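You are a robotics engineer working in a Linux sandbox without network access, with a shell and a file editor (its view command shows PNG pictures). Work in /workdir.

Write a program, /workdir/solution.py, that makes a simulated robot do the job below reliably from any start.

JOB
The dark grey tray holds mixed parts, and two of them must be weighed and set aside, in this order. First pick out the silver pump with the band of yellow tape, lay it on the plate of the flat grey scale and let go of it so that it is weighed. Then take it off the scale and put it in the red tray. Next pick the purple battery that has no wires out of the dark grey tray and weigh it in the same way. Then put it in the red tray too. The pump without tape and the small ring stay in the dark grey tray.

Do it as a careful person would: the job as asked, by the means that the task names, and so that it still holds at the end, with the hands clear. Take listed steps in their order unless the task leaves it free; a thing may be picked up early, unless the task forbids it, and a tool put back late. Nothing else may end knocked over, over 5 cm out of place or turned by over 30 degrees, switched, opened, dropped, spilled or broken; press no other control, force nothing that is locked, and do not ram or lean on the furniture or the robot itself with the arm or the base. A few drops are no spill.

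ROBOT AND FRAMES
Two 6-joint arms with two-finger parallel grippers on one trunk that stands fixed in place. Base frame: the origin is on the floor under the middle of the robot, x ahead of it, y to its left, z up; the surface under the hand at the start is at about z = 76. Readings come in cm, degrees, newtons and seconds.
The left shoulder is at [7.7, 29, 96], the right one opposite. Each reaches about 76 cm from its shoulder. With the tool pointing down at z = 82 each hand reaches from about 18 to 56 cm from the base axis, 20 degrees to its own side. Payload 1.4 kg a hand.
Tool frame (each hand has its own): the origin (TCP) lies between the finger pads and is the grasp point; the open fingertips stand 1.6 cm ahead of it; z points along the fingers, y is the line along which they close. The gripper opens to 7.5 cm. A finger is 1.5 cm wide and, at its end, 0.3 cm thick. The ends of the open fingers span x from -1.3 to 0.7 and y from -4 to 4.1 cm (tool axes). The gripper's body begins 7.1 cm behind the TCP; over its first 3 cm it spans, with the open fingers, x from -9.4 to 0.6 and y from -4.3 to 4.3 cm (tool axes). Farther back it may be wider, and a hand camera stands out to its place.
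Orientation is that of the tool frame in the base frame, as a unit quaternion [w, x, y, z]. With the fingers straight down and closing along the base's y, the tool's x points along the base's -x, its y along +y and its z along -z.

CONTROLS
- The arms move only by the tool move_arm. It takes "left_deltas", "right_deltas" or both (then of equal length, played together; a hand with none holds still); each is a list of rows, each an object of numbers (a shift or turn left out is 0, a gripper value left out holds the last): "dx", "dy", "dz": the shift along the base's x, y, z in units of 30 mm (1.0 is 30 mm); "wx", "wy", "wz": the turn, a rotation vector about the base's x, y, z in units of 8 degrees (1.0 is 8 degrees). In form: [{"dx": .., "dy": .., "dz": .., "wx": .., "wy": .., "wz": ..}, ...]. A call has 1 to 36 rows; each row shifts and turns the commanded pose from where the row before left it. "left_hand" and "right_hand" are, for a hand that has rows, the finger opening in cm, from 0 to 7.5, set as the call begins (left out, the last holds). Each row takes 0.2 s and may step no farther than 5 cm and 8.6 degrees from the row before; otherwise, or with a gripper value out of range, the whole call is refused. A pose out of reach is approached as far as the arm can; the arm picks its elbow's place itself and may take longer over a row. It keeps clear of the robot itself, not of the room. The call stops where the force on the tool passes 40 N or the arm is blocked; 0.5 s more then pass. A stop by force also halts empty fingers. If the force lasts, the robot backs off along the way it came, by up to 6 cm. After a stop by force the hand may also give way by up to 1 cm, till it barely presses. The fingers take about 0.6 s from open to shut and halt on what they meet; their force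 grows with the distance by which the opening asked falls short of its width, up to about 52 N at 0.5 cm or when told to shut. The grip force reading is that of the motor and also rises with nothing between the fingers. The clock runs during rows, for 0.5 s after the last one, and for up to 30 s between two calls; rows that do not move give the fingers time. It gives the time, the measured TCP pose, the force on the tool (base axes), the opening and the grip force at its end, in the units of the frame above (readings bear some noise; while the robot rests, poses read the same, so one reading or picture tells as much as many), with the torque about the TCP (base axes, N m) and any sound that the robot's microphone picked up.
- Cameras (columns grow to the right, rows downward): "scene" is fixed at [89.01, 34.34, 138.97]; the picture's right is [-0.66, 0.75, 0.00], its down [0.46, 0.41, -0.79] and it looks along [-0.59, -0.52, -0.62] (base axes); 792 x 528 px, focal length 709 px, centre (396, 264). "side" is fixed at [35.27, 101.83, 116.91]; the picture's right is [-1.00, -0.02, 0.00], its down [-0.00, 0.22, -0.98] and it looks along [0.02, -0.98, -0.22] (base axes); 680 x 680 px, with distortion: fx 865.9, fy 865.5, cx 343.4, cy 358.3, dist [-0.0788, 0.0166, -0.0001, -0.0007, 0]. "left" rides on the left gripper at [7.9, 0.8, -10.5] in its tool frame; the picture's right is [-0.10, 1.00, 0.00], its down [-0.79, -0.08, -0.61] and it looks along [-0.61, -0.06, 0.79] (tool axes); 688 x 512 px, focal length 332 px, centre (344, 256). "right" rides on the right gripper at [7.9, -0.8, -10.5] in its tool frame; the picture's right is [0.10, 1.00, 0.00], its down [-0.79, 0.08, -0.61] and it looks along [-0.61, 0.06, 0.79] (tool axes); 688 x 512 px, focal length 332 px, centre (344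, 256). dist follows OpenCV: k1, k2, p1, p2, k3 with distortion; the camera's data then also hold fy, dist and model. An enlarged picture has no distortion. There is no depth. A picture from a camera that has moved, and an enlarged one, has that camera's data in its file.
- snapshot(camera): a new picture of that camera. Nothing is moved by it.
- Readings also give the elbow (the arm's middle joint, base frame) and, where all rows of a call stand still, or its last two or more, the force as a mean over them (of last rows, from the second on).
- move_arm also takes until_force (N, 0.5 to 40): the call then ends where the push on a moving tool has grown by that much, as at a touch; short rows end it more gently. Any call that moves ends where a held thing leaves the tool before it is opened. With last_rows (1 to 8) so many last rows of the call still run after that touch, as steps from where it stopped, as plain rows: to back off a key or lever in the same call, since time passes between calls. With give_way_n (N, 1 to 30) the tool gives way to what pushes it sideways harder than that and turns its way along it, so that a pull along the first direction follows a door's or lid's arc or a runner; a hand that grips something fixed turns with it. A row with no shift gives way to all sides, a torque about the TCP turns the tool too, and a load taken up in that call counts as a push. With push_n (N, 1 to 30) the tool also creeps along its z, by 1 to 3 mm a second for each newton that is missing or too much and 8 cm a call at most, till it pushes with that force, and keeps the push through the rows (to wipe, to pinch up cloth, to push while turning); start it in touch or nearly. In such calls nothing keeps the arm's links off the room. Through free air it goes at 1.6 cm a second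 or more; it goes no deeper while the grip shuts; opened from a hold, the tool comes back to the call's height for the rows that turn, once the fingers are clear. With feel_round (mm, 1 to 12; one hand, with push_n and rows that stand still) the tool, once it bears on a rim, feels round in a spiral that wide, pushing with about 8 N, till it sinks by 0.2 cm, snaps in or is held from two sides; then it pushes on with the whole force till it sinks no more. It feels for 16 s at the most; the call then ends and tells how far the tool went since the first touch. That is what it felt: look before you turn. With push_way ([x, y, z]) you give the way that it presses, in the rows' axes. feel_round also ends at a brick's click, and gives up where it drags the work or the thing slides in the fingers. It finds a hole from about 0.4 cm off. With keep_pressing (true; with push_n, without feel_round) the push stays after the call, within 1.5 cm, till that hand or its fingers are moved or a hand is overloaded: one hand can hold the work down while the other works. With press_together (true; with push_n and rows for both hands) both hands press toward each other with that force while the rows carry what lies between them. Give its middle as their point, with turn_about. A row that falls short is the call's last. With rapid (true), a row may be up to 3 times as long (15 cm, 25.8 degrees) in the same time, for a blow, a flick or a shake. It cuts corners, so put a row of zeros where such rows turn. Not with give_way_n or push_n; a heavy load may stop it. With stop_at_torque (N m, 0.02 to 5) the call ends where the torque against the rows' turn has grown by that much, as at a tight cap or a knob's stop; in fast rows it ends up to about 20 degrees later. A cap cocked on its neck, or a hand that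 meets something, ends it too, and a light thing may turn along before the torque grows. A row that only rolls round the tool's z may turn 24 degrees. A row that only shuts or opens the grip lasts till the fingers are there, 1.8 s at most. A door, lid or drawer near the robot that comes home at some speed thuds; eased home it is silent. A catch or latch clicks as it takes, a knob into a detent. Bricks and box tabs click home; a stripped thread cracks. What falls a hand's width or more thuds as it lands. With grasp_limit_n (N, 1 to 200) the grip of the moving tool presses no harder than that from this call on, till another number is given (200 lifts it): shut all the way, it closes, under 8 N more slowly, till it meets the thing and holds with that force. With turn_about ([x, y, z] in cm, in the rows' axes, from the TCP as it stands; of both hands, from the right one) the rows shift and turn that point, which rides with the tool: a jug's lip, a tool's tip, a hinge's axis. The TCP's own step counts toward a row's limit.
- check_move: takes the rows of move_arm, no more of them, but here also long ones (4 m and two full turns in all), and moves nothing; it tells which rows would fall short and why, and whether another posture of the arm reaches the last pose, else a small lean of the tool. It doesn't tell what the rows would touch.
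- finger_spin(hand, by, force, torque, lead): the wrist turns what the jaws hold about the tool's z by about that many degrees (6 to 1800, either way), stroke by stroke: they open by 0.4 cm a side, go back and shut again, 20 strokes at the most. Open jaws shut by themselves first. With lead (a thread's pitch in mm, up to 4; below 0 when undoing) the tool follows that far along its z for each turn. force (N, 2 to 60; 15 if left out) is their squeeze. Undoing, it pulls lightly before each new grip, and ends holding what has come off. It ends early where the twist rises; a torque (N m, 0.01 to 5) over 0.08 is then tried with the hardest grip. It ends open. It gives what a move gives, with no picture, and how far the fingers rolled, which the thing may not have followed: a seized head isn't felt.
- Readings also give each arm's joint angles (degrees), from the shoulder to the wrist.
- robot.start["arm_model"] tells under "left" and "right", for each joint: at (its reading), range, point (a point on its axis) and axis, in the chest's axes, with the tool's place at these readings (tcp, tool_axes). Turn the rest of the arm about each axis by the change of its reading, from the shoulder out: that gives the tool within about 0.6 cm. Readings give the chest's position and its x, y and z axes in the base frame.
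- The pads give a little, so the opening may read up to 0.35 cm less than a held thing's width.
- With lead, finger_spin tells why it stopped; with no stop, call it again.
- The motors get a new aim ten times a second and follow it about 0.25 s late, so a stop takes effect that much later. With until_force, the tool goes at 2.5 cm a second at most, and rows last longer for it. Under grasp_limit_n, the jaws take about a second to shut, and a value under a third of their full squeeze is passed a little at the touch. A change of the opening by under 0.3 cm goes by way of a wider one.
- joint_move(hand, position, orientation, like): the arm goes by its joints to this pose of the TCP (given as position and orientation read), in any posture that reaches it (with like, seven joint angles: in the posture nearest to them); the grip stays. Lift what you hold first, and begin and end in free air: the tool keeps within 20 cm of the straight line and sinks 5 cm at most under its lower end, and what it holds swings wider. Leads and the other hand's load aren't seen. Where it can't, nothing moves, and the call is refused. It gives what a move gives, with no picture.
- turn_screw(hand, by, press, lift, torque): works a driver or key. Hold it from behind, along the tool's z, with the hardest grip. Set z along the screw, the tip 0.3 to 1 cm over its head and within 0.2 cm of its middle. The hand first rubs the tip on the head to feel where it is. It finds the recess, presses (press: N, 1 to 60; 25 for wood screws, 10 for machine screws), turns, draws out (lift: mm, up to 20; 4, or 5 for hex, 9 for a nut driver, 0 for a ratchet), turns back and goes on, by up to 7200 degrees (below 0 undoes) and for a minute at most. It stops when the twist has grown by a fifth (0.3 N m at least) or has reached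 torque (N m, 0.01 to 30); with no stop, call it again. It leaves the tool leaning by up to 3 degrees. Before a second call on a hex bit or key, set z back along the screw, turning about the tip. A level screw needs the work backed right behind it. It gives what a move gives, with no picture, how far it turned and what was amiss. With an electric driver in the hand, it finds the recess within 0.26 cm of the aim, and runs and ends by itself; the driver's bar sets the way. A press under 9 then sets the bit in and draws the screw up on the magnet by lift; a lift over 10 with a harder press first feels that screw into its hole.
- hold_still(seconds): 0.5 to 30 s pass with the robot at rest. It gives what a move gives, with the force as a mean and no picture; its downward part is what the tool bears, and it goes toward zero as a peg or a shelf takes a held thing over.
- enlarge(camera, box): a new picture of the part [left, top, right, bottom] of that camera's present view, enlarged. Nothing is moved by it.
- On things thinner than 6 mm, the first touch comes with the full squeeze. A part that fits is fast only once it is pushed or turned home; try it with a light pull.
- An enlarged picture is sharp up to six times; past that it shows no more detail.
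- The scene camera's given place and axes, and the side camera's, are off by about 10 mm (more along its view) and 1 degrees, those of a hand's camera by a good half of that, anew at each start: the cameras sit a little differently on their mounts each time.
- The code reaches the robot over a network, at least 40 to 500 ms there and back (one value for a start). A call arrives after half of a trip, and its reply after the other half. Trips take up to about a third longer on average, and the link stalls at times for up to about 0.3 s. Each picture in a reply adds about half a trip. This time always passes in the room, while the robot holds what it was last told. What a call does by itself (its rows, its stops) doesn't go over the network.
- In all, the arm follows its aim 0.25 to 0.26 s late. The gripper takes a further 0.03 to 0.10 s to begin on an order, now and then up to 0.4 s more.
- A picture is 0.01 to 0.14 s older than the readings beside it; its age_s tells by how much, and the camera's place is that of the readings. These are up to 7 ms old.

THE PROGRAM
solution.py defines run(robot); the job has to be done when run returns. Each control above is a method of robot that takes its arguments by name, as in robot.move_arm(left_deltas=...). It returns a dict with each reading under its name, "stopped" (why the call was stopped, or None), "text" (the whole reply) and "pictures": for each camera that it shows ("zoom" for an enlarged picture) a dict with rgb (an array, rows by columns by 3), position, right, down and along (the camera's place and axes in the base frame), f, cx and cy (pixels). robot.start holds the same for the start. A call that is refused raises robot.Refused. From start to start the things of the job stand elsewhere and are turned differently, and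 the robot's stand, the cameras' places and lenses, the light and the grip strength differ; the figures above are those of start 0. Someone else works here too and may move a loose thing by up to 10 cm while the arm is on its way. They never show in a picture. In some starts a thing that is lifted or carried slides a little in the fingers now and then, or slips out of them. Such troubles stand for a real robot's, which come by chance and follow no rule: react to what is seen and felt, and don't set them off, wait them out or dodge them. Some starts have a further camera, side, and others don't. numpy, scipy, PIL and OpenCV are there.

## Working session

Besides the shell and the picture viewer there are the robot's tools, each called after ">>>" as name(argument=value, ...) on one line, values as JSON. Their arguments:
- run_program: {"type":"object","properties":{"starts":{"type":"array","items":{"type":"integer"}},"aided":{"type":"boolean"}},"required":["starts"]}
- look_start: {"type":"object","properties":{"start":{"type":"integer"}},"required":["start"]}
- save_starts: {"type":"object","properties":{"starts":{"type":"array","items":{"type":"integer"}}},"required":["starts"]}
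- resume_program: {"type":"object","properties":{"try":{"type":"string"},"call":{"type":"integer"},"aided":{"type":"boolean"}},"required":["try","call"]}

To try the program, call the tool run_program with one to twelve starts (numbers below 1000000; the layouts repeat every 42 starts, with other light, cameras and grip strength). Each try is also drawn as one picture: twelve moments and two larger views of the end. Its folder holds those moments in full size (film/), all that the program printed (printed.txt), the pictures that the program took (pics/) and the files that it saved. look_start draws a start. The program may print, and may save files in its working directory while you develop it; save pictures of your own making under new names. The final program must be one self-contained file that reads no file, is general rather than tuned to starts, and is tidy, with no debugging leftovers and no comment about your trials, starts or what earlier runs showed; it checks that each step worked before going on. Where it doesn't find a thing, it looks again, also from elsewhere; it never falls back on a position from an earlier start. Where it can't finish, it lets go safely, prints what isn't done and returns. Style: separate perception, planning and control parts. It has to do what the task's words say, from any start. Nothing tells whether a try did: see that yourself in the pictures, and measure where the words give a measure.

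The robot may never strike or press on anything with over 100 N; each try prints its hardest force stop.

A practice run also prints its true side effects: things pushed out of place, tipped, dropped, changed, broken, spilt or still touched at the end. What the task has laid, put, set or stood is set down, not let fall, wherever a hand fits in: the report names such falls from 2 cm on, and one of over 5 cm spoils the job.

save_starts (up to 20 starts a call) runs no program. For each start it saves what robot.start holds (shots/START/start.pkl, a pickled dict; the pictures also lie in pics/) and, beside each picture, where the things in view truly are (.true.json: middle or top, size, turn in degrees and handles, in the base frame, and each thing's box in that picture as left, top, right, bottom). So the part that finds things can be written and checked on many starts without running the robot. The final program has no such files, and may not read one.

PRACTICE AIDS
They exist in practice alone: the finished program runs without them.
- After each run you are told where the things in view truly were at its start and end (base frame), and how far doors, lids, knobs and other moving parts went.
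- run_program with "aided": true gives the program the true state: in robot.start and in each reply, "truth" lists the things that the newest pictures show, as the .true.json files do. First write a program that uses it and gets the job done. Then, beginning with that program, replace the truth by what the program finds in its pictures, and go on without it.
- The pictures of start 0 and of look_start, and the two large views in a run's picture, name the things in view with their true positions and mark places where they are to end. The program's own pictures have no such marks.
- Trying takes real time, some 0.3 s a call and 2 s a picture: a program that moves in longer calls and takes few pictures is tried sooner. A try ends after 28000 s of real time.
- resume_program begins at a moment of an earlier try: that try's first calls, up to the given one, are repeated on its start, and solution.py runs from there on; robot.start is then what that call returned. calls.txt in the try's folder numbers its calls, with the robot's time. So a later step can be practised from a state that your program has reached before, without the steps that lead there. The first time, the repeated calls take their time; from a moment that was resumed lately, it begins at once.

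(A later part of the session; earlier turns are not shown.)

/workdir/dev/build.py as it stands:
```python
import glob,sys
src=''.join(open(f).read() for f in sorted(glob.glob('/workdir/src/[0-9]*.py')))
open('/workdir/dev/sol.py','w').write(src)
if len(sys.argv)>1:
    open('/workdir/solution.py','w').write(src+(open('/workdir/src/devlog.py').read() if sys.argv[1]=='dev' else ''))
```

```bash
cd /workdir/dev; python3 build.py final; cd ..; md5sum solution.py src_v8/solution_validated_034.py; diff solution.py src_v8/solution_validated_034.py; awk 'length>120' solution.py | wc -l; wc -l solution.py; python3 -c "import solution; print(solution.run)"; rm -rf __pycache__; ls
```

```text
3cb2433952a7455de1d14c005331fae0  solution.py
2ea54ace8ede8dab635b6205a1610901  src_v8/solution_validated_034.py
1459,1462c1459
<         """Takes a part from wherever it lies and lays it on the goal, till it is seen to rest there.
< 
<         A part that has been laid there is left alone. One that has fallen there gets two tries at being laid anew.
<         """
---
>         """Takes a part from wherever it lies and lays it on the goal, till it is seen to rest there."""
1468c1465
<                 elif part.holder is not goal or not goal.bears(part) or len(self.misses) == 1:
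---
>                 elif not (len(self.misses) > 1 and part.holder is goal and goal.bears(part)):
0
1733 solution.py
<function run at 0x7ff1d402fb00>
dev
pics
runs
shots
solution.py
src
src_v1
src_v2
src_v3
src_v4
src_v5
src_v6
src_v7
src_v8
start0
```

```bash
cd /workdir; sed -n 1,480p solution.py
```

```text
"""Weighs the taped pump and then the bare battery, and sets each aside in the red tray.

Perception fits known shapes to the edges and colours in the hand cameras' pictures. Each fit also tells
how far the hand truly is from where its motors say. Planning chooses the hand, the grasp and the spot to
lay the part on, by reach and clearance. Control moves in short, checked steps and starts a step anew
when a part has been moved or has slipped. If the pump without tape has rolled meanwhile, it is turned
back to how it lay. Lengths are in cm and angles in degrees.
"""
from collections import namedtuple
from contextlib import suppress
from functools import cached_property

import cv2
import numpy as np
from numpy.linalg import inv, norm
from scipy.spatial import cKDTree
from scipy.spatial.transform import Rotation

# ======================================================================================================
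# Geometry
# ======================================================================================================

UP = np.array([0.0, 0.0, 1.0])


def turn(vector):
    """Rotation matrix (or a stack of them) for a rotation vector."""
    vector = np.asarray(vector, float)
    return Rotation.from_rotvec(vector.reshape(-1, 3), degrees=True).as_matrix().reshape(vector.shape + (3,))


def turn_vector(matrix):
    return Rotation.from_matrix(matrix.reshape(-1, 3, 3)).as_rotvec(degrees=True).reshape(matrix.shape[:-1])


def unit(vector):
    return vector / np.maximum(norm(vector, axis=-1, keepdims=True), 1e-9)


def ramp(value, low, high):
    return np.clip((value - low) / (high - low), 0, 1)


def grid(*axes):
    """All combinations of the given values, one to a row."""
    return np.stack(np.meshgrid(*axes, indexing='ij'), -1).reshape(-1, len(axes)).astype(float)


def pose(rotation=np.eye(3), position=(0, 0, 0)):
    """Homogeneous transform (or a stack of them)."""
    rotation, position = np.asarray(rotation, float), np.asarray(position, float)
    result = np.zeros(np.broadcast_shapes(rotation.shape[:-2], position.shape[:-1]) + (4, 4))
    result[..., :3, :3], result[..., :3, 3], result[..., 3, 3] = rotation, position, 1
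    return result


def spin(axis, angle):
    """Transform that turns about axis 0, 1 or 2."""
    return pose(turn(np.multiply.outer(angle, np.eye(3)[axis])))


def flat_pose(x, y, z, yaw):
    return pose(position=np.stack(np.broadcast_arrays(x, y, z), -1)) @ spin(2, yaw)


def levelled(transform, z):
    """The pose at height z with the same heading, but neither pitch nor roll."""
    return flat_pose(*transform[:2, 3], z, np.degrees(np.arctan2(transform[1, 0], transform[0, 0])))


def shifted(transform, shift):
    return pose(position=shift) @ transform


def corrected(transform, error):
    """The transform shifted by error[:3] and turned about its own origin by error[3:], in base axes."""
    return pose(turn(error[..., 3:]) @ transform[..., :3, :3], transform[..., :3, 3] + error[..., :3])


def difference(target, start):
    """The shift and the turn that take one pose to another, as `corrected` uses them."""
    rotation = target[..., :3, :3] @ np.swapaxes(start[..., :3, :3], -1, -2)
    return np.concatenate([target[..., :3, 3] - start[..., :3, 3], turn_vector(rotation)], -1)


def apart(one, other):
    """Distance and angle between two poses."""
    change = difference(one, other)
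    return norm(change[:3]), norm(change[3:])


def apply(transform, points):
    return points @ np.swapaxes(transform[..., :3, :3], -1, -2) + transform[..., None, :3, 3]


def trace(corners, step):
    """An outline: evenly spaced points along a polyline, each followed by its direction."""
    corners = np.asarray(corners, float)
    run = np.r_[0, np.cumsum(norm(np.diff(corners, axis=0), axis=1))]
    count = max(2, int(run[-1] / step))
    at = (np.arange(count) + 0.5) * run[-1] / count
    piece = np.searchsorted(run, at) - 1
    along = unit(corners[piece + 1] - corners[piece])
    return np.c_[corners[piece] + along * (at - run[piece])[:, None], along]


def rounded_box(half, radius, z, step=0.5, grow=0.0):
    """Counterclockwise outline of a level rectangle with round corners."""
    corners = [[sx * (half[0] - radius) + (radius + grow) * np.cos(angle),
                sy * (half[1] - radius) + (radius + grow) * np.sin(angle), z]
               for k, (sx, sy) in enumerate([(1, 1), (-1, 1), (-1, -1), (1, -1)])
               for angle in np.radians(90 * k + np.linspace(0, 90, 7))]
    return trace(corners + corners[:1], step)


def facing(outline, eye):
    """How squarely the wall under each point of a counterclockwise outline faces the eye."""
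    return (unit(eye - outline[:, :3]) * np.cross(outline[:, 3:], UP)).sum(1)


def signed_distance(*beyond):
    """Signed distance to a solid, from how far a point lies beyond its faces in square directions."""
    beyond = np.stack(np.broadcast_arrays(*beyond))
    return np.sqrt((np.maximum(beyond, 0) ** 2).sum(0)) + np.minimum(beyond.max(0), 0)


# ======================================================================================================
# Shapes of the things and of the gripper
# ======================================================================================================

BENCH_Z = 76.0
FINGERTIP = 1.6
CAMERA_IN_TOOL = np.array([[7.9, 0.0, -10.5]])
CAMERA_RADIUS = 2.0
WIDE_OPEN = 7.5
EMPTY_WIDTH = 0.35
NOZZLE_RADIUS = 0.5
# Sections of a finger: z, the x of its back and front edges, and its thickness (tool frame).
FINGER = np.array([(1.6, -0.8, 0.6, 0.3), (-1.2, -3.0, 0.65, 0.72), (-4.9, -6.0, 0.65, 2.35)])


class Bench:
    """The work surface. Like the trays and the scale, it can hold a part."""
    name, floor, height = 'bench', 0.0, 0.0
    place = pose(position=[0, 0, BENCH_Z])


class Tray:
    """An open box. Its frame lies in the middle of its foot, with x along its length.

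    To tell it from things of a like size, a share (`purity`) of the points of its `face` must show its `finish`.
    """
    half, radius, wall, height, floor = np.array([7.5, 5.75]), 0.8, 0.3, 4.0, 0.3
    face = grid(np.linspace(-6, 6, 5), np.linspace(-4.4, 4.4, 4), [height])
    viewing_distance = 24.0

    def __init__(self, name, colour):
        self.name, self.colour, self.finish, self.place = name, colour, colour, None
        self.body, self.ground = ('red', 'not red') if colour == 'red' else ('not green', 'green')
        self.purity = 0.6 if colour == 'red' else 0.7

    def ring(self, grow, z=height, step=0.5):
        return rounded_box(self.half, self.radius, z, step, grow)

    def outline(self, eye):
        foot = self.ring(0, 0, 0.8)
        return np.vstack([self.ring(0), self.ring(-self.wall), foot[facing(foot, eye) > 0.12]])

    def probes(self, eye):
        """Points on both sides of the silhouette, with the colours they should have."""
        outside = self.ring(0.17, step=0.8)
        return [(self.ring(-0.15, step=0.8)[:, :3], self.body), (outside[facing(outside, eye) < 0, :3], self.ground)]

    def signature(self, eye):
        """Points well inside and well outside, with the colours they should have."""
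        outside = self.ring(1.2, step=2.5)
        return [(self.face, self.colour), (outside[facing(outside, eye) < 0, :3], self.ground)]

    def distance(self, points, from_inside):
        beyond = np.abs(points[..., :2]) - self.half
        if from_inside:
            return signed_distance(-beyond.max(-1) - self.wall, points[..., 2] - self.height)
        return signed_distance(beyond[..., 0], beyond[..., 1], points[..., 2] - self.height)

    def bears(self, part):
        """Whether the part lies inside, below the rim."""
        axis = apply(part.local, part.axis_points())
        return (np.abs(axis[:, :2]) < self.half).all() and axis[:, 2].max() < self.height


class Scale:
    """A flat plate. Its frame lies in the middle of its foot, with x pointing away from the display."""
    name, half, radius, height, floor = 'scale', np.array([10.98, 8.47]), 1.8, 1.8, 1.8
    plate_middle, plate_half = np.array([1.8, 0.0]), np.array([7.0, 7.3])
    button = np.array([-8.6, -5.5, 2.0])
    face = grid(np.linspace(-9, 9, 10), np.linspace(-6.5, 6.5, 8), [height])
    viewing_distance = 30.0

    def __init__(self):
        self.finish, self.purity, self.place = 'plain', 0.53, None

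    def ring(self, grow, step=0.5):
        return rounded_box(self.half, self.radius, self.height - 0.1, step, grow)

    def outline(self, eye):
        return self.ring(0)

    def probes(self, eye):
        return [(self.ring(-0.25, 1)[:, :3], 'not green'), (self.ring(0.25, 1)[:, :3], 'not pale')]

    def signature(self, eye):
        return [(grid(np.linspace(-9, 9, 5), np.linspace(-7, 7, 4), [self.height]), 'pale'),
                (self.ring(1.5, 3)[:, :3], 'not pale')]

    def distance(self, points, from_inside):
        beyond = np.abs(points[..., :2]) - self.half
        return signed_distance(beyond[..., 0], beyond[..., 1], points[..., 2] - self.height)

    def bears(self, part):
        """Whether the part lies wholly on the plate."""
        return (np.abs(apply(part.local, part.axis_points())[:, :2] - self.plate_middle) < self.plate_half - 0.5).all()


class Part:
    """A cylinder with a coloured stretch, and perhaps a nozzle. Its frame lies in the cylinder's middle,
    with x along its axis. Its place is kept relative to whatever it lies in or on."""
    purity = 0.65

    def __init__(self, name, colour, radius, half, bevel, coloured, seams=(), nozzle=0.0):
        self.name, self.colour, self.radius, self.half, self.bevel = name, colour, radius, half, bevel
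        self.coloured, self.seams, self.nozzle = coloured, seams, nozzle
        self.holder = self.local = None

    @property
    def place(self):
        return self.holder.place @ self.local

    @property
    def most_lean(self):
        """How far open fingers on both sides of it can lean before the lower one meets the floor."""
        return np.degrees(np.arcsin((self.radius - 0.15) / (self.radius + 0.87)))

    def skin(self, xs, angles, grow=0.0):
        """Surface points; angle 0 is the side towards z."""
        x, angle = grid(xs, np.radians(angles)).T
        return np.c_[x, (self.radius + grow) * np.sin(angle), (self.radius + grow) * np.cos(angle)]

    def outline(self, eye):
        """The edges that an eye on the z side sees."""
        edges = [trace(self.skin([0.15 - self.half, self.half - 0.15], [angle]), 0.2) for angle in (-82, 82)]
        edges += [trace(self.skin([x], np.linspace(-60, 60, 9), -0.02), 0.25) for x in self.seams]
        for end in (-1, 1):
            if end * eye[0] - self.half > 0.3 * eye[2] and not (end > 0 and self.nozzle):
                edges.append(trace(self.skin([end * self.half], np.linspace(0, 360, 25), -self.bevel), 0.2))
            else:
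                rim = self.skin([end * (self.half - self.bevel / 2)], np.linspace(-60, 60, 9), -0.05)
                edges.append(trace(rim, 0.15))
        return np.vstack(edges)

    def probes(self):
        """Points that should have the part's colour, and points round them that should not."""
        low, high = self.coloured
        stretch = np.linspace(low + 0.2, high - 0.2, 7)
        around = [self.skin(stretch, [-85, 85], 0.2), self.skin([high + 0.3, high + 0.7], [-40, 0, 40])]
        if low > -self.half:
            around.append(self.skin([low - 0.3], [-40, 0, 40]))
        on = self.skin(stretch, [-62, -42, -18, 18, 42, 62])
        return [(on, 'faintly ' + self.colour), (np.vstack(around), 'not ' + self.colour)]

    def lumps(self):
        """Convex pieces that cover the part, as corner points."""
        ring = np.arange(0, 360, 45)
        pieces = [self.skin([-self.half - 0.1, self.half + 0.1], ring, 0.05)]
        return pieces + ([self.skin([self.half, self.half + self.nozzle], ring, -0.25)] if self.nozzle else [])

    def axis_points(self):
        return grid(np.linspace(0.5 * self.radius - self.half, self.half + self.nozzle - self.radius, 6), [0], [0])

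    def grip_half(self, hold):
        """Half the width between fingers that hold the part across its middle, or by its ends."""
        return np.where(np.abs(hold[..., 0, 1]) > 0.7, self.half, self.radius)

    def distance(self, points):
        along = np.maximum(-self.half - points[..., 0], points[..., 0] - self.half - self.nozzle)
        return signed_distance(along, norm(points[..., 1:], axis=-1) - self.radius)


class BarePump(Part):
    """The pump without tape. It stands out only by its brightness; its terminals and spouts show its roll."""
    purity = 0.55
    terminals = grid([-3.32, -3.2, -3.08], [-0.82, 0.82], [-0.06, 0.06])
    # Pieces of the spouts: the y and z of the axis, the radius and the stretch along x.
    spouts = [(-0.355, 0.03, 0.53, (4.8, 5.5)), (-0.355, 0.03, 0.28, (3.5, 4.2)), (0.445, 0.35, 0.245, (3.3, 3.9))]
    # The angle between the flats of the casing, on which it lies still.
    flat = 30.0

    def __init__(self):
        super().__init__('bare pump', 'silver', 1.2, 3.04, 0.12, (-3.04, 3.04), (0.1, 2.16), 2.96)

    def probes(self):
        stretch = np.linspace(0.2 - self.half, self.half - 0.2, 7)
        return [(self.skin(stretch, [-42, -18, 18, 42]), 'silver'), (grid([4.8, 5.1, 5.4], [0], [0]), 'silver'),
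                (self.skin(stretch, [-85, 85], 0.2), 'not silver')]


def finger_outline(opening):
    """The fingers' edges as the hand's camera sees them."""
    edges = [([(0.6, 0.25, 1.5), (0.64, 0.71, -1.22), (0.65, 1.54, -3.2)], 0.2),
             ([(0.57, 0.08, 1.55), (0.57, 0.24, 1.55)], 0.03),
             ([(0.45, 0.02, 1.6), (-0.55, 0.02, 1.6)], 0.15),
             ([(-1.56, 0.09, 1.0), (-3.99, 0.09, -2.8)], 0.25)]
    return np.vstack([trace((np.array(corners) + [0, opening / 2, 0]) * [1, side, 1], step)
                      for corners, step in edges for side in (1, -1)])


def gripper_lumps(opening):
    """Convex pieces that cover the gripper, as corner points in the tool frame."""
    sections = [grid([back, front], [0, thick], [z]) for z, back, front, thick in FINGER]
    pieces = [np.vstack(sections[:2]), np.vstack(sections[1:]), grid([0.7, -9.4], [0, 2.6], [-4.9, -7.1])]
    half = max(4.4, opening / 2 + 2.6)
    return ([(piece + [0, opening / 2, 0]) * [1, side, 1] for piece in pieces for side in (1, -1)]
            + [grid([0.7, -9.4], [-half, half], [-5.6, -9])])


def finger_skin(side):
    """Points on the outer face of a finger whose inner face lies at y = 0."""
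    points = []
    for z in (1.6, 0.8, 0, -0.8, -1.6, -2.2, -2.9, -3.8, -4.9):
        back, front, thick = [np.interp(-z, -FINGER[:, 0], FINGER[:, k]) for k in (1, 2, 3)]
        points += [(x, side * thick, z) for x in np.linspace(back, front, 4)]
    return np.array(points + [(-9.4, side * 2.4, -4.9)])


# ======================================================================================================
# Perception
# ======================================================================================================

View = namedtuple('View', 'picture placing outline probes')
Fit = namedtuple('Fit', 'change support tint shown score')
Sighting = namedtuple('Sighting', 'holder local point score')
HAND_SHARE = np.array([0, 0, 1, 1, 1, 0])
ROLLS = np.arange(-180, 180, 3.0)
ZOOM = 2.7


class Picture:
    """A hand camera's picture, with its edges and colours."""
    DIRECTIONS = 12

    def __init__(self, shot):
        self.smooth = cv2.GaussianBlur(shot['rgb'].astype(np.float32), (0, 0), 0.8)
        self.height, self.width = self.smooth.shape[:2]
        self.focal, self.centre = shot['f'], np.array([shot['cx'], shot['cy']]) - 0.5
        self.reported = pose(np.column_stack([shot['right'], shot['down'], shot['along']]), shot['position'])
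        self.hidden = np.zeros((self.height, self.width), bool)
        level = 16 * np.sqrt(self.smooth + 8)
        self.gx = cv2.Sobel(level, cv2.CV_32F, 1, 0, scale=1 / 8)
        self.gy = cv2.Sobel(level, cv2.CV_32F, 0, 1, scale=1 / 8)
        xx, yy, xy = (self.gx ** 2).mean(2), (self.gy ** 2).mean(2), (self.gx * self.gy).mean(2)
        self.contrast, self.angle = np.sqrt(xx + yy), np.arctan2(2 * xy, xx - yy) / 2
        self.faint = max(1.5, 2 * float(np.median(self.contrast)))
        dx, dy = [(16 * self.contrast * part(self.angle)).astype(np.int16) for part in (np.cos, np.sin)]
        self.edges = cv2.Canny(dx, dy, 16 * self.faint, 32 * self.faint, L2gradient=True) > 0

    def masked(self, hidden):
        """The same picture with more pixels left out."""
        other = object.__new__(Picture)
        other.__dict__ = {**self.__dict__, 'hidden': self.hidden | hidden}
        other.__dict__.pop('edge_distance', None)
        return other

    @cached_property
    def edge_distance(self):
        """For each direction, the distance from every pixel to the nearest edge of that direction."""
        maps = np.empty((self.DIRECTIONS, self.height, self.width), np.float32)
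        rows, columns = np.nonzero(self.edges & ~self.hidden)
        for k in range(self.DIRECTIONS):
            alike = np.cos(2 * (self.angle[rows, columns] - k * np.pi / self.DIRECTIONS)) > np.cos(np.radians(32))
            blank = np.ones((self.height, self.width), np.uint8)
            blank[rows[alike], columns[alike]] = 0
            maps[k] = np.minimum(cv2.distanceTransform(blank, cv2.DIST_L2, 3), 999)
        return maps

    @cached_property
    def colours(self):
        """For each colour that matters, how surely each pixel has it (0 to 1)."""
        r, g, b = cv2.split(self.smooth)
        total = r + g + b + 30
        green = ramp((g - r) / total, 0.02, 0.08) * ramp((g - b) / total, -0.06, -0.02)
        grey = (1 - green) * (1 - ramp((np.maximum(r, b) - np.minimum(r, b)) / total, 0.1, 0.16))
        maps = {'green': green, 'grey': grey, 'pale': grey * ramp(total / 3, 70, 110),
                'red': ramp((r - np.maximum(g, b)) / total, 0.1, 0.18)}
        smooth = np.uint8(~self.edges | (self.contrast < 3 * self.faint))
        maps['plain'] = maps['pale'] * ramp(cv2.distanceTransform(smooth, cv2.DIST_L2, 3), 3, 9)
        yellow = (np.minimum(r, g) - b) / (r + 30) * ((g > 0.62 * r) & (r > 0.88 * g))
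        maps['yellow'], maps['faintly yellow'] = ramp(yellow, 0.2, 0.36), ramp(yellow, 0.06, 0.26)
        maps['purple'] = maps['faintly purple'] = ramp((b - g) / (b + 30), 0.07, 0.15) * ((r > g) & (b > 0.85 * r))
        maps['silver'] = ramp(total / cv2.blur(total, (121, 121)), 1.0, 1.25)
        return maps | {'not ' + name: 1 - image for name, image in maps.items()}

    def pixels(self, points):
        """Pixel places of points given in the camera's frame."""
        return self.centre + self.focal * points[..., :2] / np.maximum(points[..., 2:], 0.5)

    def on_level(self, camera, pixels, z):
        """The points at height z that these pixels show."""
        rays = np.c_[(pixels - self.centre) / self.focal, np.ones(len(pixels))] @ camera[:3, :3].T
        return camera[:3, 3] + rays * (z - camera[2, 3]) / np.minimum(rays[:, 2:], -1e-3)

    def index(self, pixels):
        """Row, column and visibility of pixel places."""
        column = np.clip(pixels[..., 0] + 0.5, 0, self.width - 1).astype(int)
        row = np.clip(pixels[..., 1] + 0.5, 0, self.height - 1).astype(int)
        inside = (column > 1) & (column < self.width - 2) & (row > 1) & (row < self.height - 2)
        return row, column, inside & ~self.hidden[row, column]

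    def cover(self, placing, lumps, margin):
        """Mask of the pixels that these convex pieces take up."""
        mask = np.zeros((self.height, self.width), np.uint8)
        for lump in lumps:
            pixels = np.clip(self.pixels(apply(placing, lump)), -4000, 4000)
            cv2.fillConvexPoly(mask, cv2.convexHull(np.rint(pixels).astype(np.int32)), 1)
        return cv2.dilate(mask, np.ones((2 * margin + 1,) * 2, np.uint8)) > 0

    def draw(self, placing, outline):
        """Pixel places and edge normals of an outline that `placing` puts into the camera's frame."""
        here = self.pixels(apply(placing, outline[:, :3]))
        ahead = self.pixels(apply(placing, outline[:, :3] + 0.05 * outline[:, 3:])) - here
        return here, unit(ahead[..., ::-1] * [1, -1])

    def nearness(self, placing, outline, reach):
        """For each outline point, how near an edge of its direction lies (0 to 1), and whether it is in view."""
        here, normal = self.draw(placing, outline)
        row, column, seen = self.index(here)
        k = np.rint(np.arctan2(normal[..., 1], normal[..., 0]) * self.DIRECTIONS / np.pi).astype(int)
        near = 1 / (1 + (self.edge_distance[k % self.DIRECTIONS, row, column] / reach) ** 2)
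        return np.where(seen, near, 0.4), seen

    def tint(self, placing, probes, unseen=0.5):
        """How well the probes' points have their colours (0 to 1)."""
        shares = [np.zeros(placing.shape[:-2])] if not probes else []
        for points, image in probes:
            row, column, seen = self.index(self.pixels(apply(placing, points)))
            weight = np.where(seen, 1, unseen)
            shares.append((weight * np.where(seen, image[row, column], 0.5)).sum(-1) / (weight.sum(-1) + 0.01))
        return np.mean(shares, 0)

    def edge_offsets(self, here, normal, reach):
        """Signed distance along each normal to the likeliest edge, and that edge's weight."""
        steps = np.arange(-2 * reach - 1, 2 * reach + 1.01, 0.5)
        probe = np.clip(here[:, None] + steps[:, None] * normal[:, None], -9, 9999).astype(np.float32)
        gx, gy = [cv2.remap(g, probe[..., 0], probe[..., 1], cv2.INTER_CUBIC) for g in (self.gx, self.gy)]
        nx, ny = normal[:, 0, None, None], normal[:, 1, None, None]
        across = np.sqrt(((gx * nx + gy * ny) ** 2).mean(2))
        along = np.sqrt(((gy * nx - gx * ny) ** 2).mean(2))
        before, middle, after = across[:, :-2], across[:, 1:-1], across[:, 2:]
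        peak = (middle > before) & (middle >= after) & (middle > self.faint) & (middle > 2 * along[:, 1:-1])
        place = steps[1:-1] + 0.25 * (after - before) / np.maximum(2 * middle - before - after, 1e-6)
        weight = peak * middle / (middle + 3 * self.faint) / (1 + (place / reach) ** 2) ** 2
        each, best = np.arange(len(here)), weight.argmax(1)
        weight = weight[each, best] * self.index(here)[2]
        return np.where(weight > 0, place[each, best], 0), weight


def agreement(views, changes, reach):
    """How well the edges and colours agree with each of the changed poses."""
    total = 0
    for picture, placing, outline, probes in views:
        poses = placing(changes)
        total = total + picture.nearness(poses, outline, reach)[0].mean(-1) + 0.6 * picture.tint(poses, probes)
    return total / len(views)


def fit(views, spread, rounds=9, crowd=400):
    """The likeliest change of a pose, given the edges and colours in some pictures.

    In each view, placing(changes) gives the shape's poses in the camera's frame. `spread` is the size of
    change expected beforehand. An annealed random search is followed by least squares.
    """
    spread = np.asarray(spread, float)
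```

```bash
cd /workdir; sed -n 481,930p solution.py
```

```text
    size, rng = len(spread), np.random.default_rng(0)

    def slopes(view, change):
        nearby = change + np.vstack([np.zeros(size), 0.01 * np.diag(spread)])
        here, normal = view.picture.draw(view.placing(nearby), view.outline)
        return here[0], normal[0], 100 * ((here[1:] - here[0]) * normal[0]).sum(-1).T

    def rate(changes, reach):
        return agreement(views, changes, reach) - 0.004 * ((changes / spread) ** 2).sum(-1)

    def polish(change):
        for reach in (2, 1.5, 1.2, 1, 1):
            stiffness, pull = np.eye(size), -change / spread
            for view in views:
                here, normal, slope = slopes(view, change)
                offset, weight = view.picture.edge_offsets(here, normal, reach)
                stiffness = stiffness + 0.5 * slope.T @ (slope * weight[:, None])
                pull = pull + 0.5 * slope.T @ (offset * weight)
            change = change + spread * np.linalg.solve(stiffness, pull)
        near, seen = np.hstack([view.picture.nearness(view.placing(change), view.outline, 1.5) for view in views])
        tint = np.mean([view.picture.tint(view.placing(change), view.probes, unseen=0.01) for view in views])
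        return Fit(change, (near > 0.5).sum() / max(seen.sum(), 20), tint, seen.mean(), rate(change, 1.0))

    moves = []
    for view in views:
        here, _, slope = slopes(view, np.zeros(size))
        moves.append(slope[view.picture.index(here)[2]])
    moves = np.vstack(moves)
    if len(moves) < 12:
        return Fit(np.zeros(size), 0.0, 0.0, 0.0, 0.0)
    metric = moves.T @ moves / len(moves)
    changes = spread * rng.normal(size=(3 * crowd, size)) * rng.uniform(0.3, 1.4, (3 * crowd, 1))
    for reach in np.geomspace(np.clip(0.35 * np.sqrt(np.trace(metric)), 2, 12), 1.5, rounds):
        best = changes[np.argsort(-rate(changes, reach))[:crowd // 10]]
        shake = np.linalg.cholesky(inv(metric * size / reach ** 2 + 4 * np.eye(size)))
        steps = rng.normal(size=(crowd, size)) @ shake.T * rng.uniform(0.3, 1.8, (crowd, 1))
        changes = np.vstack([best, np.repeat(best, 10, 0) + spread * steps])
    leaders = changes[np.argsort(-rate(changes, 1.5))[:24:6]]
    return max(map(polish, leaders), key=lambda result: result.score)


def best_score(candidate):
    return candidate[0].score


def towards(places, eye):
    """The poses of a cylinder, rolled so that their z points to the eye."""
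    x, position = places[..., :3, 0], places[..., :3, 3]
    y = unit(np.cross(eye - position, x))
    return pose(np.stack([x, y, np.cross(x, y)], -1), position)


def lying(change):
    """Transform for [x, y, z, yaw, pitch]."""
    return flat_pose(*np.moveaxis(change[..., :4], -1, 0)) @ spin(1, change[..., 4])


class Eye:
    """A hand's camera. It knows how it sits on the gripper, and how far the hand is off its readings."""

    def __init__(self, tool, picture):
        self.reported_mount = self.mount = inv(tool) @ picture.reported
        self.error = np.zeros(6)
        self.anchor = self.anchored_at = None

    def read_tool(self, picture):
        return picture.reported @ inv(self.reported_mount)

    def camera(self, picture):
        return corrected(self.read_tool(picture), self.error) @ self.mount

    def calibrate(self, pictures):
        """Finds the camera's true place from the wide-open fingers in its pictures."""
        def placing(change):
            return inv(corrected(self.reported_mount, change))

        result = fit([View(picture, placing, finger_outline(WIDE_OPEN), []) for picture in pictures],
                     [0.5, 0.5, 0.5, 0.35, 0.35, 0.35])
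        self.mount = corrected(self.reported_mount, result.change)
        return result.support > 0.7

    def past_gripper(self, picture, opening):
        return picture.masked(picture.cover(inv(self.mount), gripper_lumps(opening), 3))

    # ---- trays and scale ----

    def _fit_fixture(self, picture, fixture, guess, looseness):
        """Fits the hand's error in height and tilt together with the fixture's place and heading."""
        tool = self.read_tool(picture)
        distance, angle = apart(tool, self.anchored_at) if self.anchor else (99, 99)
        sag, tilt = min(0.55, 0.12 + 0.02 * distance + 0.004 * angle), min(2.5, 0.4 + 0.05 * distance + 0.02 * angle)
        spread = np.hypot([sag, sag, sag, tilt, tilt, tilt], np.array([1, 1, 0, 0, 0, 3]) * looseness)
        eye = (inv(guess) @ self.camera(picture))[:3, 3]

        def placing(change):
            camera = corrected(tool, self.error + change * HAND_SHARE) @ self.mount
            return inv(camera) @ corrected(guess, change * (1 - HAND_SHARE))

        probes = [(points, picture.colours[colour]) for points, colour in fixture.probes(eye)]
        result = fit([View(picture, placing, fixture.outline(eye), probes)], spread)
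        face = [(fixture.face, picture.colours[fixture.finish])]
        return result._replace(tint=picture.tint(placing(result.change), face, unseen=0.01))

    def _accept(self, picture, fixture, guess, result):
        self.error = self.error + result.change * HAND_SHARE
        self.anchor, self.anchored_at = fixture, self.read_tool(picture)
        fixture.place = corrected(guess, result.change * (1 - HAND_SHARE))

    def track(self, picture, fixture):
        """Finds a fixture near its known place, and corrects the hand's pose by it."""
        for looseness in (0.15, 0.9) if self.anchor is fixture else (0.9,):
            result = self._fit_fixture(picture, fixture, fixture.place, looseness)
            if result.support > 0.62 and result.tint > 0.65 * fixture.purity and result.shown > 0.2:
                self._accept(picture, fixture, fixture.place, result)
                return True
        return False

    def detect(self, picture, fixture, strict=False):
        """Finds a fixture anywhere in the picture. Only a strict look, from near by, is to be trusted."""
        found = [(self._fit_fixture(picture, fixture, guess, 1.2), guess) for guess in self._scan(picture, fixture)]
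        found = [(result, guess) for result, guess in found if result.support > 0.77 and result.shown > 0.62
                 and result.tint > fixture.purity and result.score > (0.98 if strict else 0.89)]
        if not found:
            return False
        result, guess = max(found, key=best_score)
        known = fixture.place
        self._accept(picture, fixture, guess, result)
        if isinstance(fixture, Scale):
            reverse = self._button_contrast(picture, fixture) < 0
        else:
            reverse = known is not None and known[:3, 0] @ fixture.place[:3, 0] < 0
        if reverse:
            fixture.place = fixture.place @ spin(2, 180)
        return True

    def _scan(self, picture, fixture):
        """A few likely places for a fixture, by a coarse sweep over the bench."""
        camera = self.camera(picture)
        middles = grid(np.arange(15, 80, 1.4), np.arange(-65, 65, 1.4), [BENCH_Z])
        middles = middles[norm(middles - camera[:3, 3], axis=1) < 75]
        above = np.array([0, 0, 40.0])
        signature = [(points, picture.colours[colour]) for points, colour in fixture.signature(above)]
        core = [(grid([-3.5, 0, 3.5], [-3.5, 0, 3.5], [fixture.height]), signature[0][1])]
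        filled = picture.tint(inv(camera) @ pose(position=middles), core, unseen=1)
        middles = middles[np.argsort(-filled)[:min(2000, int((filled > 0.62).sum()))]]
        if not len(middles):
            return []
        spot, yaw = grid(np.arange(len(middles)), np.arange(0, 180, 9)).T
        places = flat_pose(*middles[spot.astype(int)].T, yaw)
        poses = inv(camera) @ places
        score = (picture.nearness(poses, fixture.ring(-0.1, step=1.2), 5)[0].mean(-1)
                 + picture.tint(poses, signature, unseen=1))
        guesses = []
        while len(guesses) < 3 and score.max() > 1.15:
            guesses.append(places[score.argmax()])
            score[norm(places[:, :3, 3] - guesses[-1][:3, 3], axis=1) < 4] = 0
        return guesses

    def _button_contrast(self, picture, scale):
        """Above 0 if the dark tare button lies at the scale's -x end; unseen, it is taken to face the robot."""
        shades = []
        for place in (scale.place, scale.place @ spin(2, 180)):
            placing = inv(self.camera(picture)) @ place
            points = [rounded_box([size, size], 0.9 * size, 0, 0.3)[:, :3] + scale.button for size in (0.65, 1.7)]
            (row, column, seen), (ring_row, ring_column, _) = [picture.index(picture.pixels(apply(placing, each)))
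                                                               for each in points]
            ratio = np.median(picture.smooth[row, column]) / (np.median(picture.smooth[ring_row, ring_column]) + 1)
            shades.append(ratio if seen.all() else 0.85)
        return shades[1] - shades[0] + 0.05 * scale.place[:2, 0] @ unit(scale.place[:2, 3])

    # ---- parts ----

    @staticmethod
    def _part_view(picture, camera, part, place):
        eye = camera[:3, 3]
        outline = part.outline(apply(inv(towards(place, eye)), eye[None])[0] if place.ndim == 2 else UP)
        return View(picture, lambda change: inv(camera) @ towards(place @ lying(change), eye), outline,
                    [(points, picture.colours[colour]) for points, colour in part.probes()])

    @staticmethod
    def _patches(picture, part):
        """The largest patches of the part's colour: their middle pixels and their areas."""
        mask = ((picture.colours[part.colour] > 0.9) & ~picture.hidden).astype(np.uint8)
        mask = cv2.morphologyEx(mask, cv2.MORPH_CLOSE, np.ones((3, 3), np.uint8))
        _, _, stats, middles = cv2.connectedComponentsWithStats(mask)
        return [(middles[k], stats[k, cv2.CC_STAT_AREA]) for k in 1 + np.argsort(-stats[1:, cv2.CC_STAT_AREA])[:12]]

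    def _within(self, picture, holder, fixtures):
        """The picture without what the trays and the scale may hide of a part in or on this holder."""
        for each in fixtures:
            placing = inv(self.camera(picture)) @ each.place
            if each is holder and isinstance(each, Tray):
                picture = picture.masked(~picture.cover(placing, [each.ring(-each.wall, step=0.2)[:, :3]], 0))
            elif each is not holder and each.height > holder.floor and not isinstance(holder, Tray):
                picture = picture.masked(picture.cover(placing, [each.ring(0.1, step=0.2)[:, :3]], 2))
        return picture

    def track_part(self, picture, part, fixtures, sure_of_height=True, may_be_hidden=False):
        """Finds a part near its known place."""
        picture, camera = self._within(picture, part.holder, fixtures), self.camera(picture)
        level = abs(part.local[2, 0]) < 0.05 and sure_of_height
        result = fit([self._part_view(picture, camera, part, part.place)],
                     [0.4, 0.4, 0.03 if level else 0.4, 5, 0.3 if level else 3])
        if result.shown < 0.25:
            return may_be_hidden
        if result.support < 0.4 or result.tint < part.purity:
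            return False
        part.local = part.local @ lying(result.change)
        if level:
            part.local[2, 3] = (part.local[2, 3] + 3 * (part.holder.floor + part.radius)) / 4
        return True

    def _best_place(self, picture, part, places, doubts=0.0):
        """The best fit of a part from among many level places, and its pose. It may also lie on something."""
        camera = self.camera(picture)

        def refine(guess, spread, handicap=0.0):
            result = fit([self._part_view(picture, camera, part, guess)], spread, rounds=6, crowd=200)
            return result._replace(score=result.score - handicap), guess

        score = agreement([self._part_view(picture, camera, part, places)], np.zeros(5), 3) - doubts
        first = places[score.argmax()]
        second = places[np.argmax(score * (places[:, :3, 0] @ first[:3, 0] < 0.8))]
        level = max((refine(guess, [0.35, 0.35, 0.03, 6, 0.3]) for guess in (first, second)), key=best_score)
        result, guess = max(level, refine(level[1], [0.7, 0.7, 0.8, 10, 10], 0.25), key=best_score)
        return result, guess @ lying(result.change)

    def sweep(self, picture, part, tray, others):
        """Finds a part that has no colour of its own anywhere in a tray, among other parts that are known."""
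        picture = self._within(picture, tray, [tray])
        for other in (each for each in others if each.holder is tray):
            picture = picture.masked(picture.cover(inv(self.camera(picture)) @ other.place, other.lumps(), 0))
        x, y, yaw = grid(np.arange(-4.4, 4.5, 0.4), np.arange(-4.4, 4.5, 0.4), np.arange(0, 360, 9)).T
        places = flat_pose(x, y, tray.floor + part.radius, yaw)
        inside = (np.abs(apply(places, part.axis_points())[..., :2]) < tray.half - 0.6).all((1, 2))
        result, place = self._best_place(picture, part, tray.place @ places[inside])
        if result.score < 0.88 or result.shown < 0.6:
            return False
        part.holder, part.local = tray, inv(tray.place) @ place
        return True

    def box_round(self, picture, part):
        """The part of the picture to enlarge for a close look at a part."""
        middle = picture.pixels(apply(inv(self.camera(picture)) @ part.place, part.axis_points())).mean(0)
        size = np.array([picture.width, picture.height])
        corner = np.clip(middle - size / 2 / ZOOM, 0, size - size / ZOOM)
        return [int(value) for value in (*corner, *(corner + size / ZOOM))]

    def roll_scores(self, picture, pump):
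        """How well a close picture agrees with each of the ROLLS of a pump, by its spouts and terminals."""
        camera = self.camera(picture)
        result = fit([self._part_view(picture, camera, pump, pump.place)], [0.3, 0.3, 0.3, 3, 1])
        place, body = inv(camera) @ pump.place @ lying(result.change), pump.lumps()[:1]
        slack = grid(np.linspace(-0.2, 0.2, 9), np.linspace(-0.2, 0.2, 9), [0])
        rolled, beside = shifted(place @ spin(0, ROLLS)[:, None], slack), picture.masked(picture.cover(place, body, 0))
        terminals = picture.tint(rolled, [(pump.terminals, cv2.blur(picture.colours['faintly yellow'], (3, 3)))])
        spouts = []
        for y, z, radius, stretch in pump.spouts:
            sides = np.vstack([trace(grid(stretch, [side], [0]), 0.12) for side in (-radius, radius)])
            spouts.append(beside.nearness(towards(rolled @ flat_pose(0, y, z, 0), np.zeros(3)), sides, 1.5)[0].mean(-1))
        return sum((score - (slack ** 2).sum(1)).max(1) for score in (terminals, np.mean(spouts, 0)))

    def detect_part(self, picture, part, holders):
        """All sightings of a part in the picture, the best first."""
        camera, sightings = self.camera(picture), []
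        for pixel, area in self._patches(picture, part):
            holder = next(each for each in holders if self._shows(picture, pixel, each))
            height = BENCH_Z + holder.floor + part.radius
            spot = picture.on_level(camera, pixel[None], height + 0.3 * part.radius)[0]
            whole = 2 * part.radius * np.ptp(part.coloured) * (picture.focal / norm(spot - camera[:3, 3])) ** 2
            if not 0.08 * whole < area < 3 * whole or norm(spot - camera[:3, 3]) > 60 or any(
                    norm(each.point - spot[:2]) < 2.6 for each in sightings):
                continue
            offsets = np.linspace(-1, 1, 7)
            dx, dy, yaw = grid(offsets, offsets, np.arange(0, 360 if part.nozzle else 180, 10)).T
            places = flat_pose(spot[0] + dx, spot[1] + dy, height, yaw) @ flat_pose(-np.mean(part.coloured), 0, 0, 0)
            doubts = 0.3 * self._overlap(part, places, holders) if holder is Bench else 0.0
            result, place = self._best_place(self._within(picture, holder, holders), part, places, doubts)
            if result.support > 0.45 and result.tint > 0.68 and result.shown > 0.4 and not (
                    holder is Bench and not part.nozzle and self._may_be_wired(picture, part, place, holders)):
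                sightings.append(Sighting(holder, inv(holder.place) @ place, place[:2, 3], result.score))
        return sorted(sightings, key=lambda each: -each.score)

    @staticmethod
    def _overlap(part, places, holders):
        """How far a part at each of these places on the bench would reach into a tray or the scale (0 to 1)."""
        room = [each.distance(apply(inv(each.place) @ places, part.axis_points()), False).min(1)
                for each in holders if each is not Bench]
        return 1 - ramp(np.min(room, 0) / part.radius, 0, 0.7)

    def _shows(self, picture, pixel, holder):
        """Whether the pixel looks into this tray, or onto this scale or bench."""
        if holder is Bench:
            return True
        spot = picture.on_level(self.camera(picture), pixel[None], BENCH_Z + max(holder.height, holder.floor + 0.8))
        return bool((np.abs(apply(inv(holder.place), spot)[0, :2]) < holder.half).all())

    def _may_be_wired(self, picture, part, place, holders):
        """Whether a red lead starts at one of the part's ends, or the gripper hides an end."""
        camera = self.camera(picture)
        r, g, b = cv2.split(picture.smooth)
        lead = r - np.maximum(g, b) > 0.12 * r + 6
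        for tray in holders:
            if isinstance(tray, Tray):
                box = np.vstack([tray.ring(0.7, z)[:, :3] for z in (0, tray.height)])
                lead &= ~picture.cover(inv(camera) @ tray.place, [box], 2)
        ends = [part.skin([side * part.half, side * (part.half + 2)], np.arange(0, 360, 45), 0.2) for side in (1, -1)]
        doubtful = (lead | picture.hidden) & picture.cover(inv(camera) @ place, ends, 1)
        return doubtful.sum() > 0.04 * (picture.focal / norm(place[:3, 3] - camera[:3, 3])) ** 2

    def held_part(self, picture, part, hold):
        """The tool's pose in the frame of the part that it holds; unchanged if the part can't be made out."""
        place = inv(hold)
        view = self._part_view(picture, self.mount, part, place)
        near, far = fit([view], [0.5, 0.06, 0.25, 1, 5]), fit([view], [1.2, 0.06, 0.6, 1, 16])
        result = far if far.score > near.score + 0.08 else near
        return inv(place @ lying(result.change)) if result.support > 0.5 and result.tint > 0.5 else hold

    def clutter(self, picture, part):
        """Points that cover whatever else lies round a part, in its holder's frame."""
        camera, holder = self.camera(picture), part.holder
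        free = picture.hidden | picture.cover(inv(camera) @ part.place, part.lumps(), 5)
        for z in (holder.floor, holder.height) if isinstance(holder, Tray) else ():
            free |= ~picture.cover(inv(camera) @ holder.place, [holder.ring(-holder.wall - 0.35, z)[:, :3]], 0)
        edges = picture.edges & (picture.contrast > 5 * picture.faint) & ~free
        pixels_per_cm = picture.focal / norm(part.place[:3, 3] - camera[:3, 3])
        disc = cv2.getStructuringElement(cv2.MORPH_ELLIPSE, (int(1.8 * pixels_per_cm) | 1,) * 2)
        _, blobs, stats, _ = cv2.connectedComponentsWithStats(cv2.morphologyEx(np.uint8(edges), cv2.MORPH_CLOSE, disc))
        rows, columns = np.nonzero((blobs > 0) & (stats[blobs, cv2.CC_STAT_AREA] > 0.5 * pixels_per_cm ** 2) & ~free)
        points = picture.on_level(camera, np.c_[columns, rows], BENCH_Z + holder.floor + 1.2)
        points = apply(inv(holder.place), points[norm(points - part.place[:3, 3], axis=1) < 8])
        return points[:0 if isinstance(holder, Scale) else None, :2]


# ======================================================================================================
# Planning
# ======================================================================================================

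DOWN = pose(np.diag([-1.0, 1.0, -1.0]))
BEAM_FRONT, BEAM_TOP = 16.5, 89.5
STRAIGHTEST_ELBOW = 24.0
# How far each joint trails its command, where that is regular enough to be made up for.
JOINT_PLAY = np.array([0.15, 0.72, 0.0, 0.0, 0.2, 0.2])
JOINT_SAG = np.array([0.0, 0.1, 0.0, 0.0, 0.0, 0.0])
FINGER_GAPS = np.array([0.12, 0.27, 0.42, 0.57, 0.75])
YAWS = np.arange(0, 360, 90)
PITCHES = np.arange(0, 36, 5)
EASY_LEAN, TURNING_LEAN = 15.0, 25.0

Grasp = namedtuple('Grasp', 'hand hold approach opening')


class Arm:
    """The kinematics of one arm: a turning base, three pitch joints and a two-joint wrist."""

    def __init__(self, model, chest):
        moving = [k for k, (low, high) in enumerate(model['range']) if high > low]
        self.low, self.high = np.array(model['range'])[moving].T
        self.low[2] = STRAIGHTEST_ELBOW
        self.rest = np.array(model['at'])[moving]
        self.points = points = apply(chest, np.array(model['point'])[moving])
        self.axes = axes = unit(np.array(model['axis'])[moving] @ chest[:3, :3].T)
        self.rest_tool = tool = chest @ pose(np.transpose(model['tool_axes']), model['tcp'])
        wrist = points[5] + axes[5] * ((points[4] - points[5]) @ axes[5])
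        self.base, self.wrist_in_tool = points[0], apply(inv(tool), wrist[None])[0]
        outward = unit((wrist - self.base) * [1, 1, 0])
        across, plane = np.cross(UP, outward), outward + 1j * UP
        hinge = np.cross(tool[:3, 2], across)
        chain = (np.vstack([points[1:4], wrist]) - self.base) @ plane
        self.shoulder, self.links = chain[0], np.diff(chain)
        self.hand_link = self.links[2] / (hinge @ plane)
        self.signs = np.sign([axes[0, 2], *(axes[1:4] @ -across), axes[4] @ hinge, axes[5] @ tool[:3, 2]])
        self.rest_angles = self._angles(tool)

    def _angles(self, tools):
        """Angles between the links. Places in the arm's upright plane are complex numbers."""
        wrist = tools[..., :3, :3] @ self.wrist_in_tool + tools[..., :3, 3] - self.base
        outward = unit(wrist * [1, 1, 0])
        across, plane = np.cross(UP, outward), outward + 1j * UP
        hinge = unit(np.cross(tools[..., :3, 2], across))
        hand = self.hand_link * (hinge * plane).sum(-1)
        span = (wrist * plane).sum(-1) - hand - self.shoulder
        upper, fore, length = abs(self.links[0]), abs(self.links[1]), abs(span)
        cosine = (upper ** 2 + length ** 2 - fore ** 2) / (2 * upper * length)
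        upper_way = np.angle(span) + np.arccos(np.clip(cosine, -1, 1))
        fore_way = np.angle(span - upper * np.exp(1j * upper_way))
        return np.degrees(np.stack([
            np.arctan2(outward[..., 1], outward[..., 0]), upper_way, fore_way - upper_way, np.angle(hand) - fore_way,
            np.arcsin(np.clip((tools[..., :3, 2] * across).sum(-1), -1, 1)),
            np.arctan2((tools[..., :3, 1] * hinge).sum(-1), -(tools[..., :3, 0] * hinge).sum(-1))], -1))

    def joints(self, tools):
        return self.rest + self.signs * (self._angles(tools) - self.rest_angles)

    def tools(self, joints):
        result = self.rest_tool
        for k in reversed(range(len(self.axes))):
            about = pose(turn(np.multiply.outer(joints[..., k] - self.rest[k], self.axes[k])), self.points[k])
            result = about @ pose(position=-self.points[k]) @ result
        return result

    def strain(self, tools):
        """A cost that is 0 well within reach and infinite out of it."""
        joints = self.joints(tools)
        margin = np.minimum(joints - self.low, self.high - joints)
        return np.where(margin.min(-1) < 8, np.inf, (ramp(-margin, -28, -8) ** 2).sum(-1))

    def drawn_in(self, tools):
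        """The poses, moved towards the base wherever they would stretch the arm too far."""
        for _ in range(12):
            far = self.joints(tools)[:, 2:3] < STRAIGHTEST_ELBOW
            tools = shifted(tools, 0.25 * far * unit((self.base - tools[:, :3, 3]) * [1, 1, 0]))
        return tools

    def taut(self, command, reading, step):
        """The command that takes up the joints' play for a step from the reading, without moving the tool yet."""
        commanded, here, there = self.joints(np.stack([command, reading, corrected(reading, step)]))
        way = np.sign(there - here)
        play = np.maximum(way * (here + way * JOINT_PLAY - JOINT_SAG - commanded), 0)
        taken_up = way * np.minimum(play, 2 * JOINT_PLAY) * ramp(np.abs(there - here), 0.04, 0.2)
        return corrected(command, difference(self.tools(commanded + taken_up), self.tools(commanded)))

    def raised(self, command, height):
        """The command raised by the shoulder alone, so that no other joint makes the tool dip first."""
        joints = self.joints(command)
        change = difference(self.tools(joints + np.eye(6)[1]), self.tools(joints))
        return corrected(command, change * height / change[2])

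    def path(self, start, end, level, stride):
        """Poses from start to end along a straight line of the joints, arching up to the given level."""
        ends = np.clip(self.joints(np.stack([start, end])), self.low, self.high)
        share = np.linspace(0, 1, 200)[:, None]
        line = self.tools(ends[0] + share * (ends[1] - ends[0]))
        line = corrected(line, (1 - share) * difference(start, line[0]) + share * difference(end, line[-1]))
        run = np.r_[0, np.cumsum(norm(np.diff(line[:, :2, 3], axis=0), axis=1))]
        arch = np.minimum(start[2, 3] + 2 * run, end[2, 3] + 2 * (run[-1] - run))
        line[:, 2, 3] = np.maximum(np.linspace(start[2, 3], end[2, 3], len(line)), np.minimum(arch, level))
        steps = difference(line[1:], line[:-1])
        effort = np.r_[0, np.cumsum(np.maximum(norm(steps[:, :3], axis=1), norm(steps[:, 3:], axis=1) / 2.2))]
        count = int(effort[-1] / stride) + 1
        return [*line[np.searchsorted(effort, effort[-1] * np.arange(1, count) / count)], end]


def pinch(clearance, enough):
    """A cost that grows as a clearance shrinks."""
    return 2.5 * np.maximum(enough - clearance, 0) ** 2


def touch(clearance, enough):
    """As `pinch`, with more where something would be touched."""
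```

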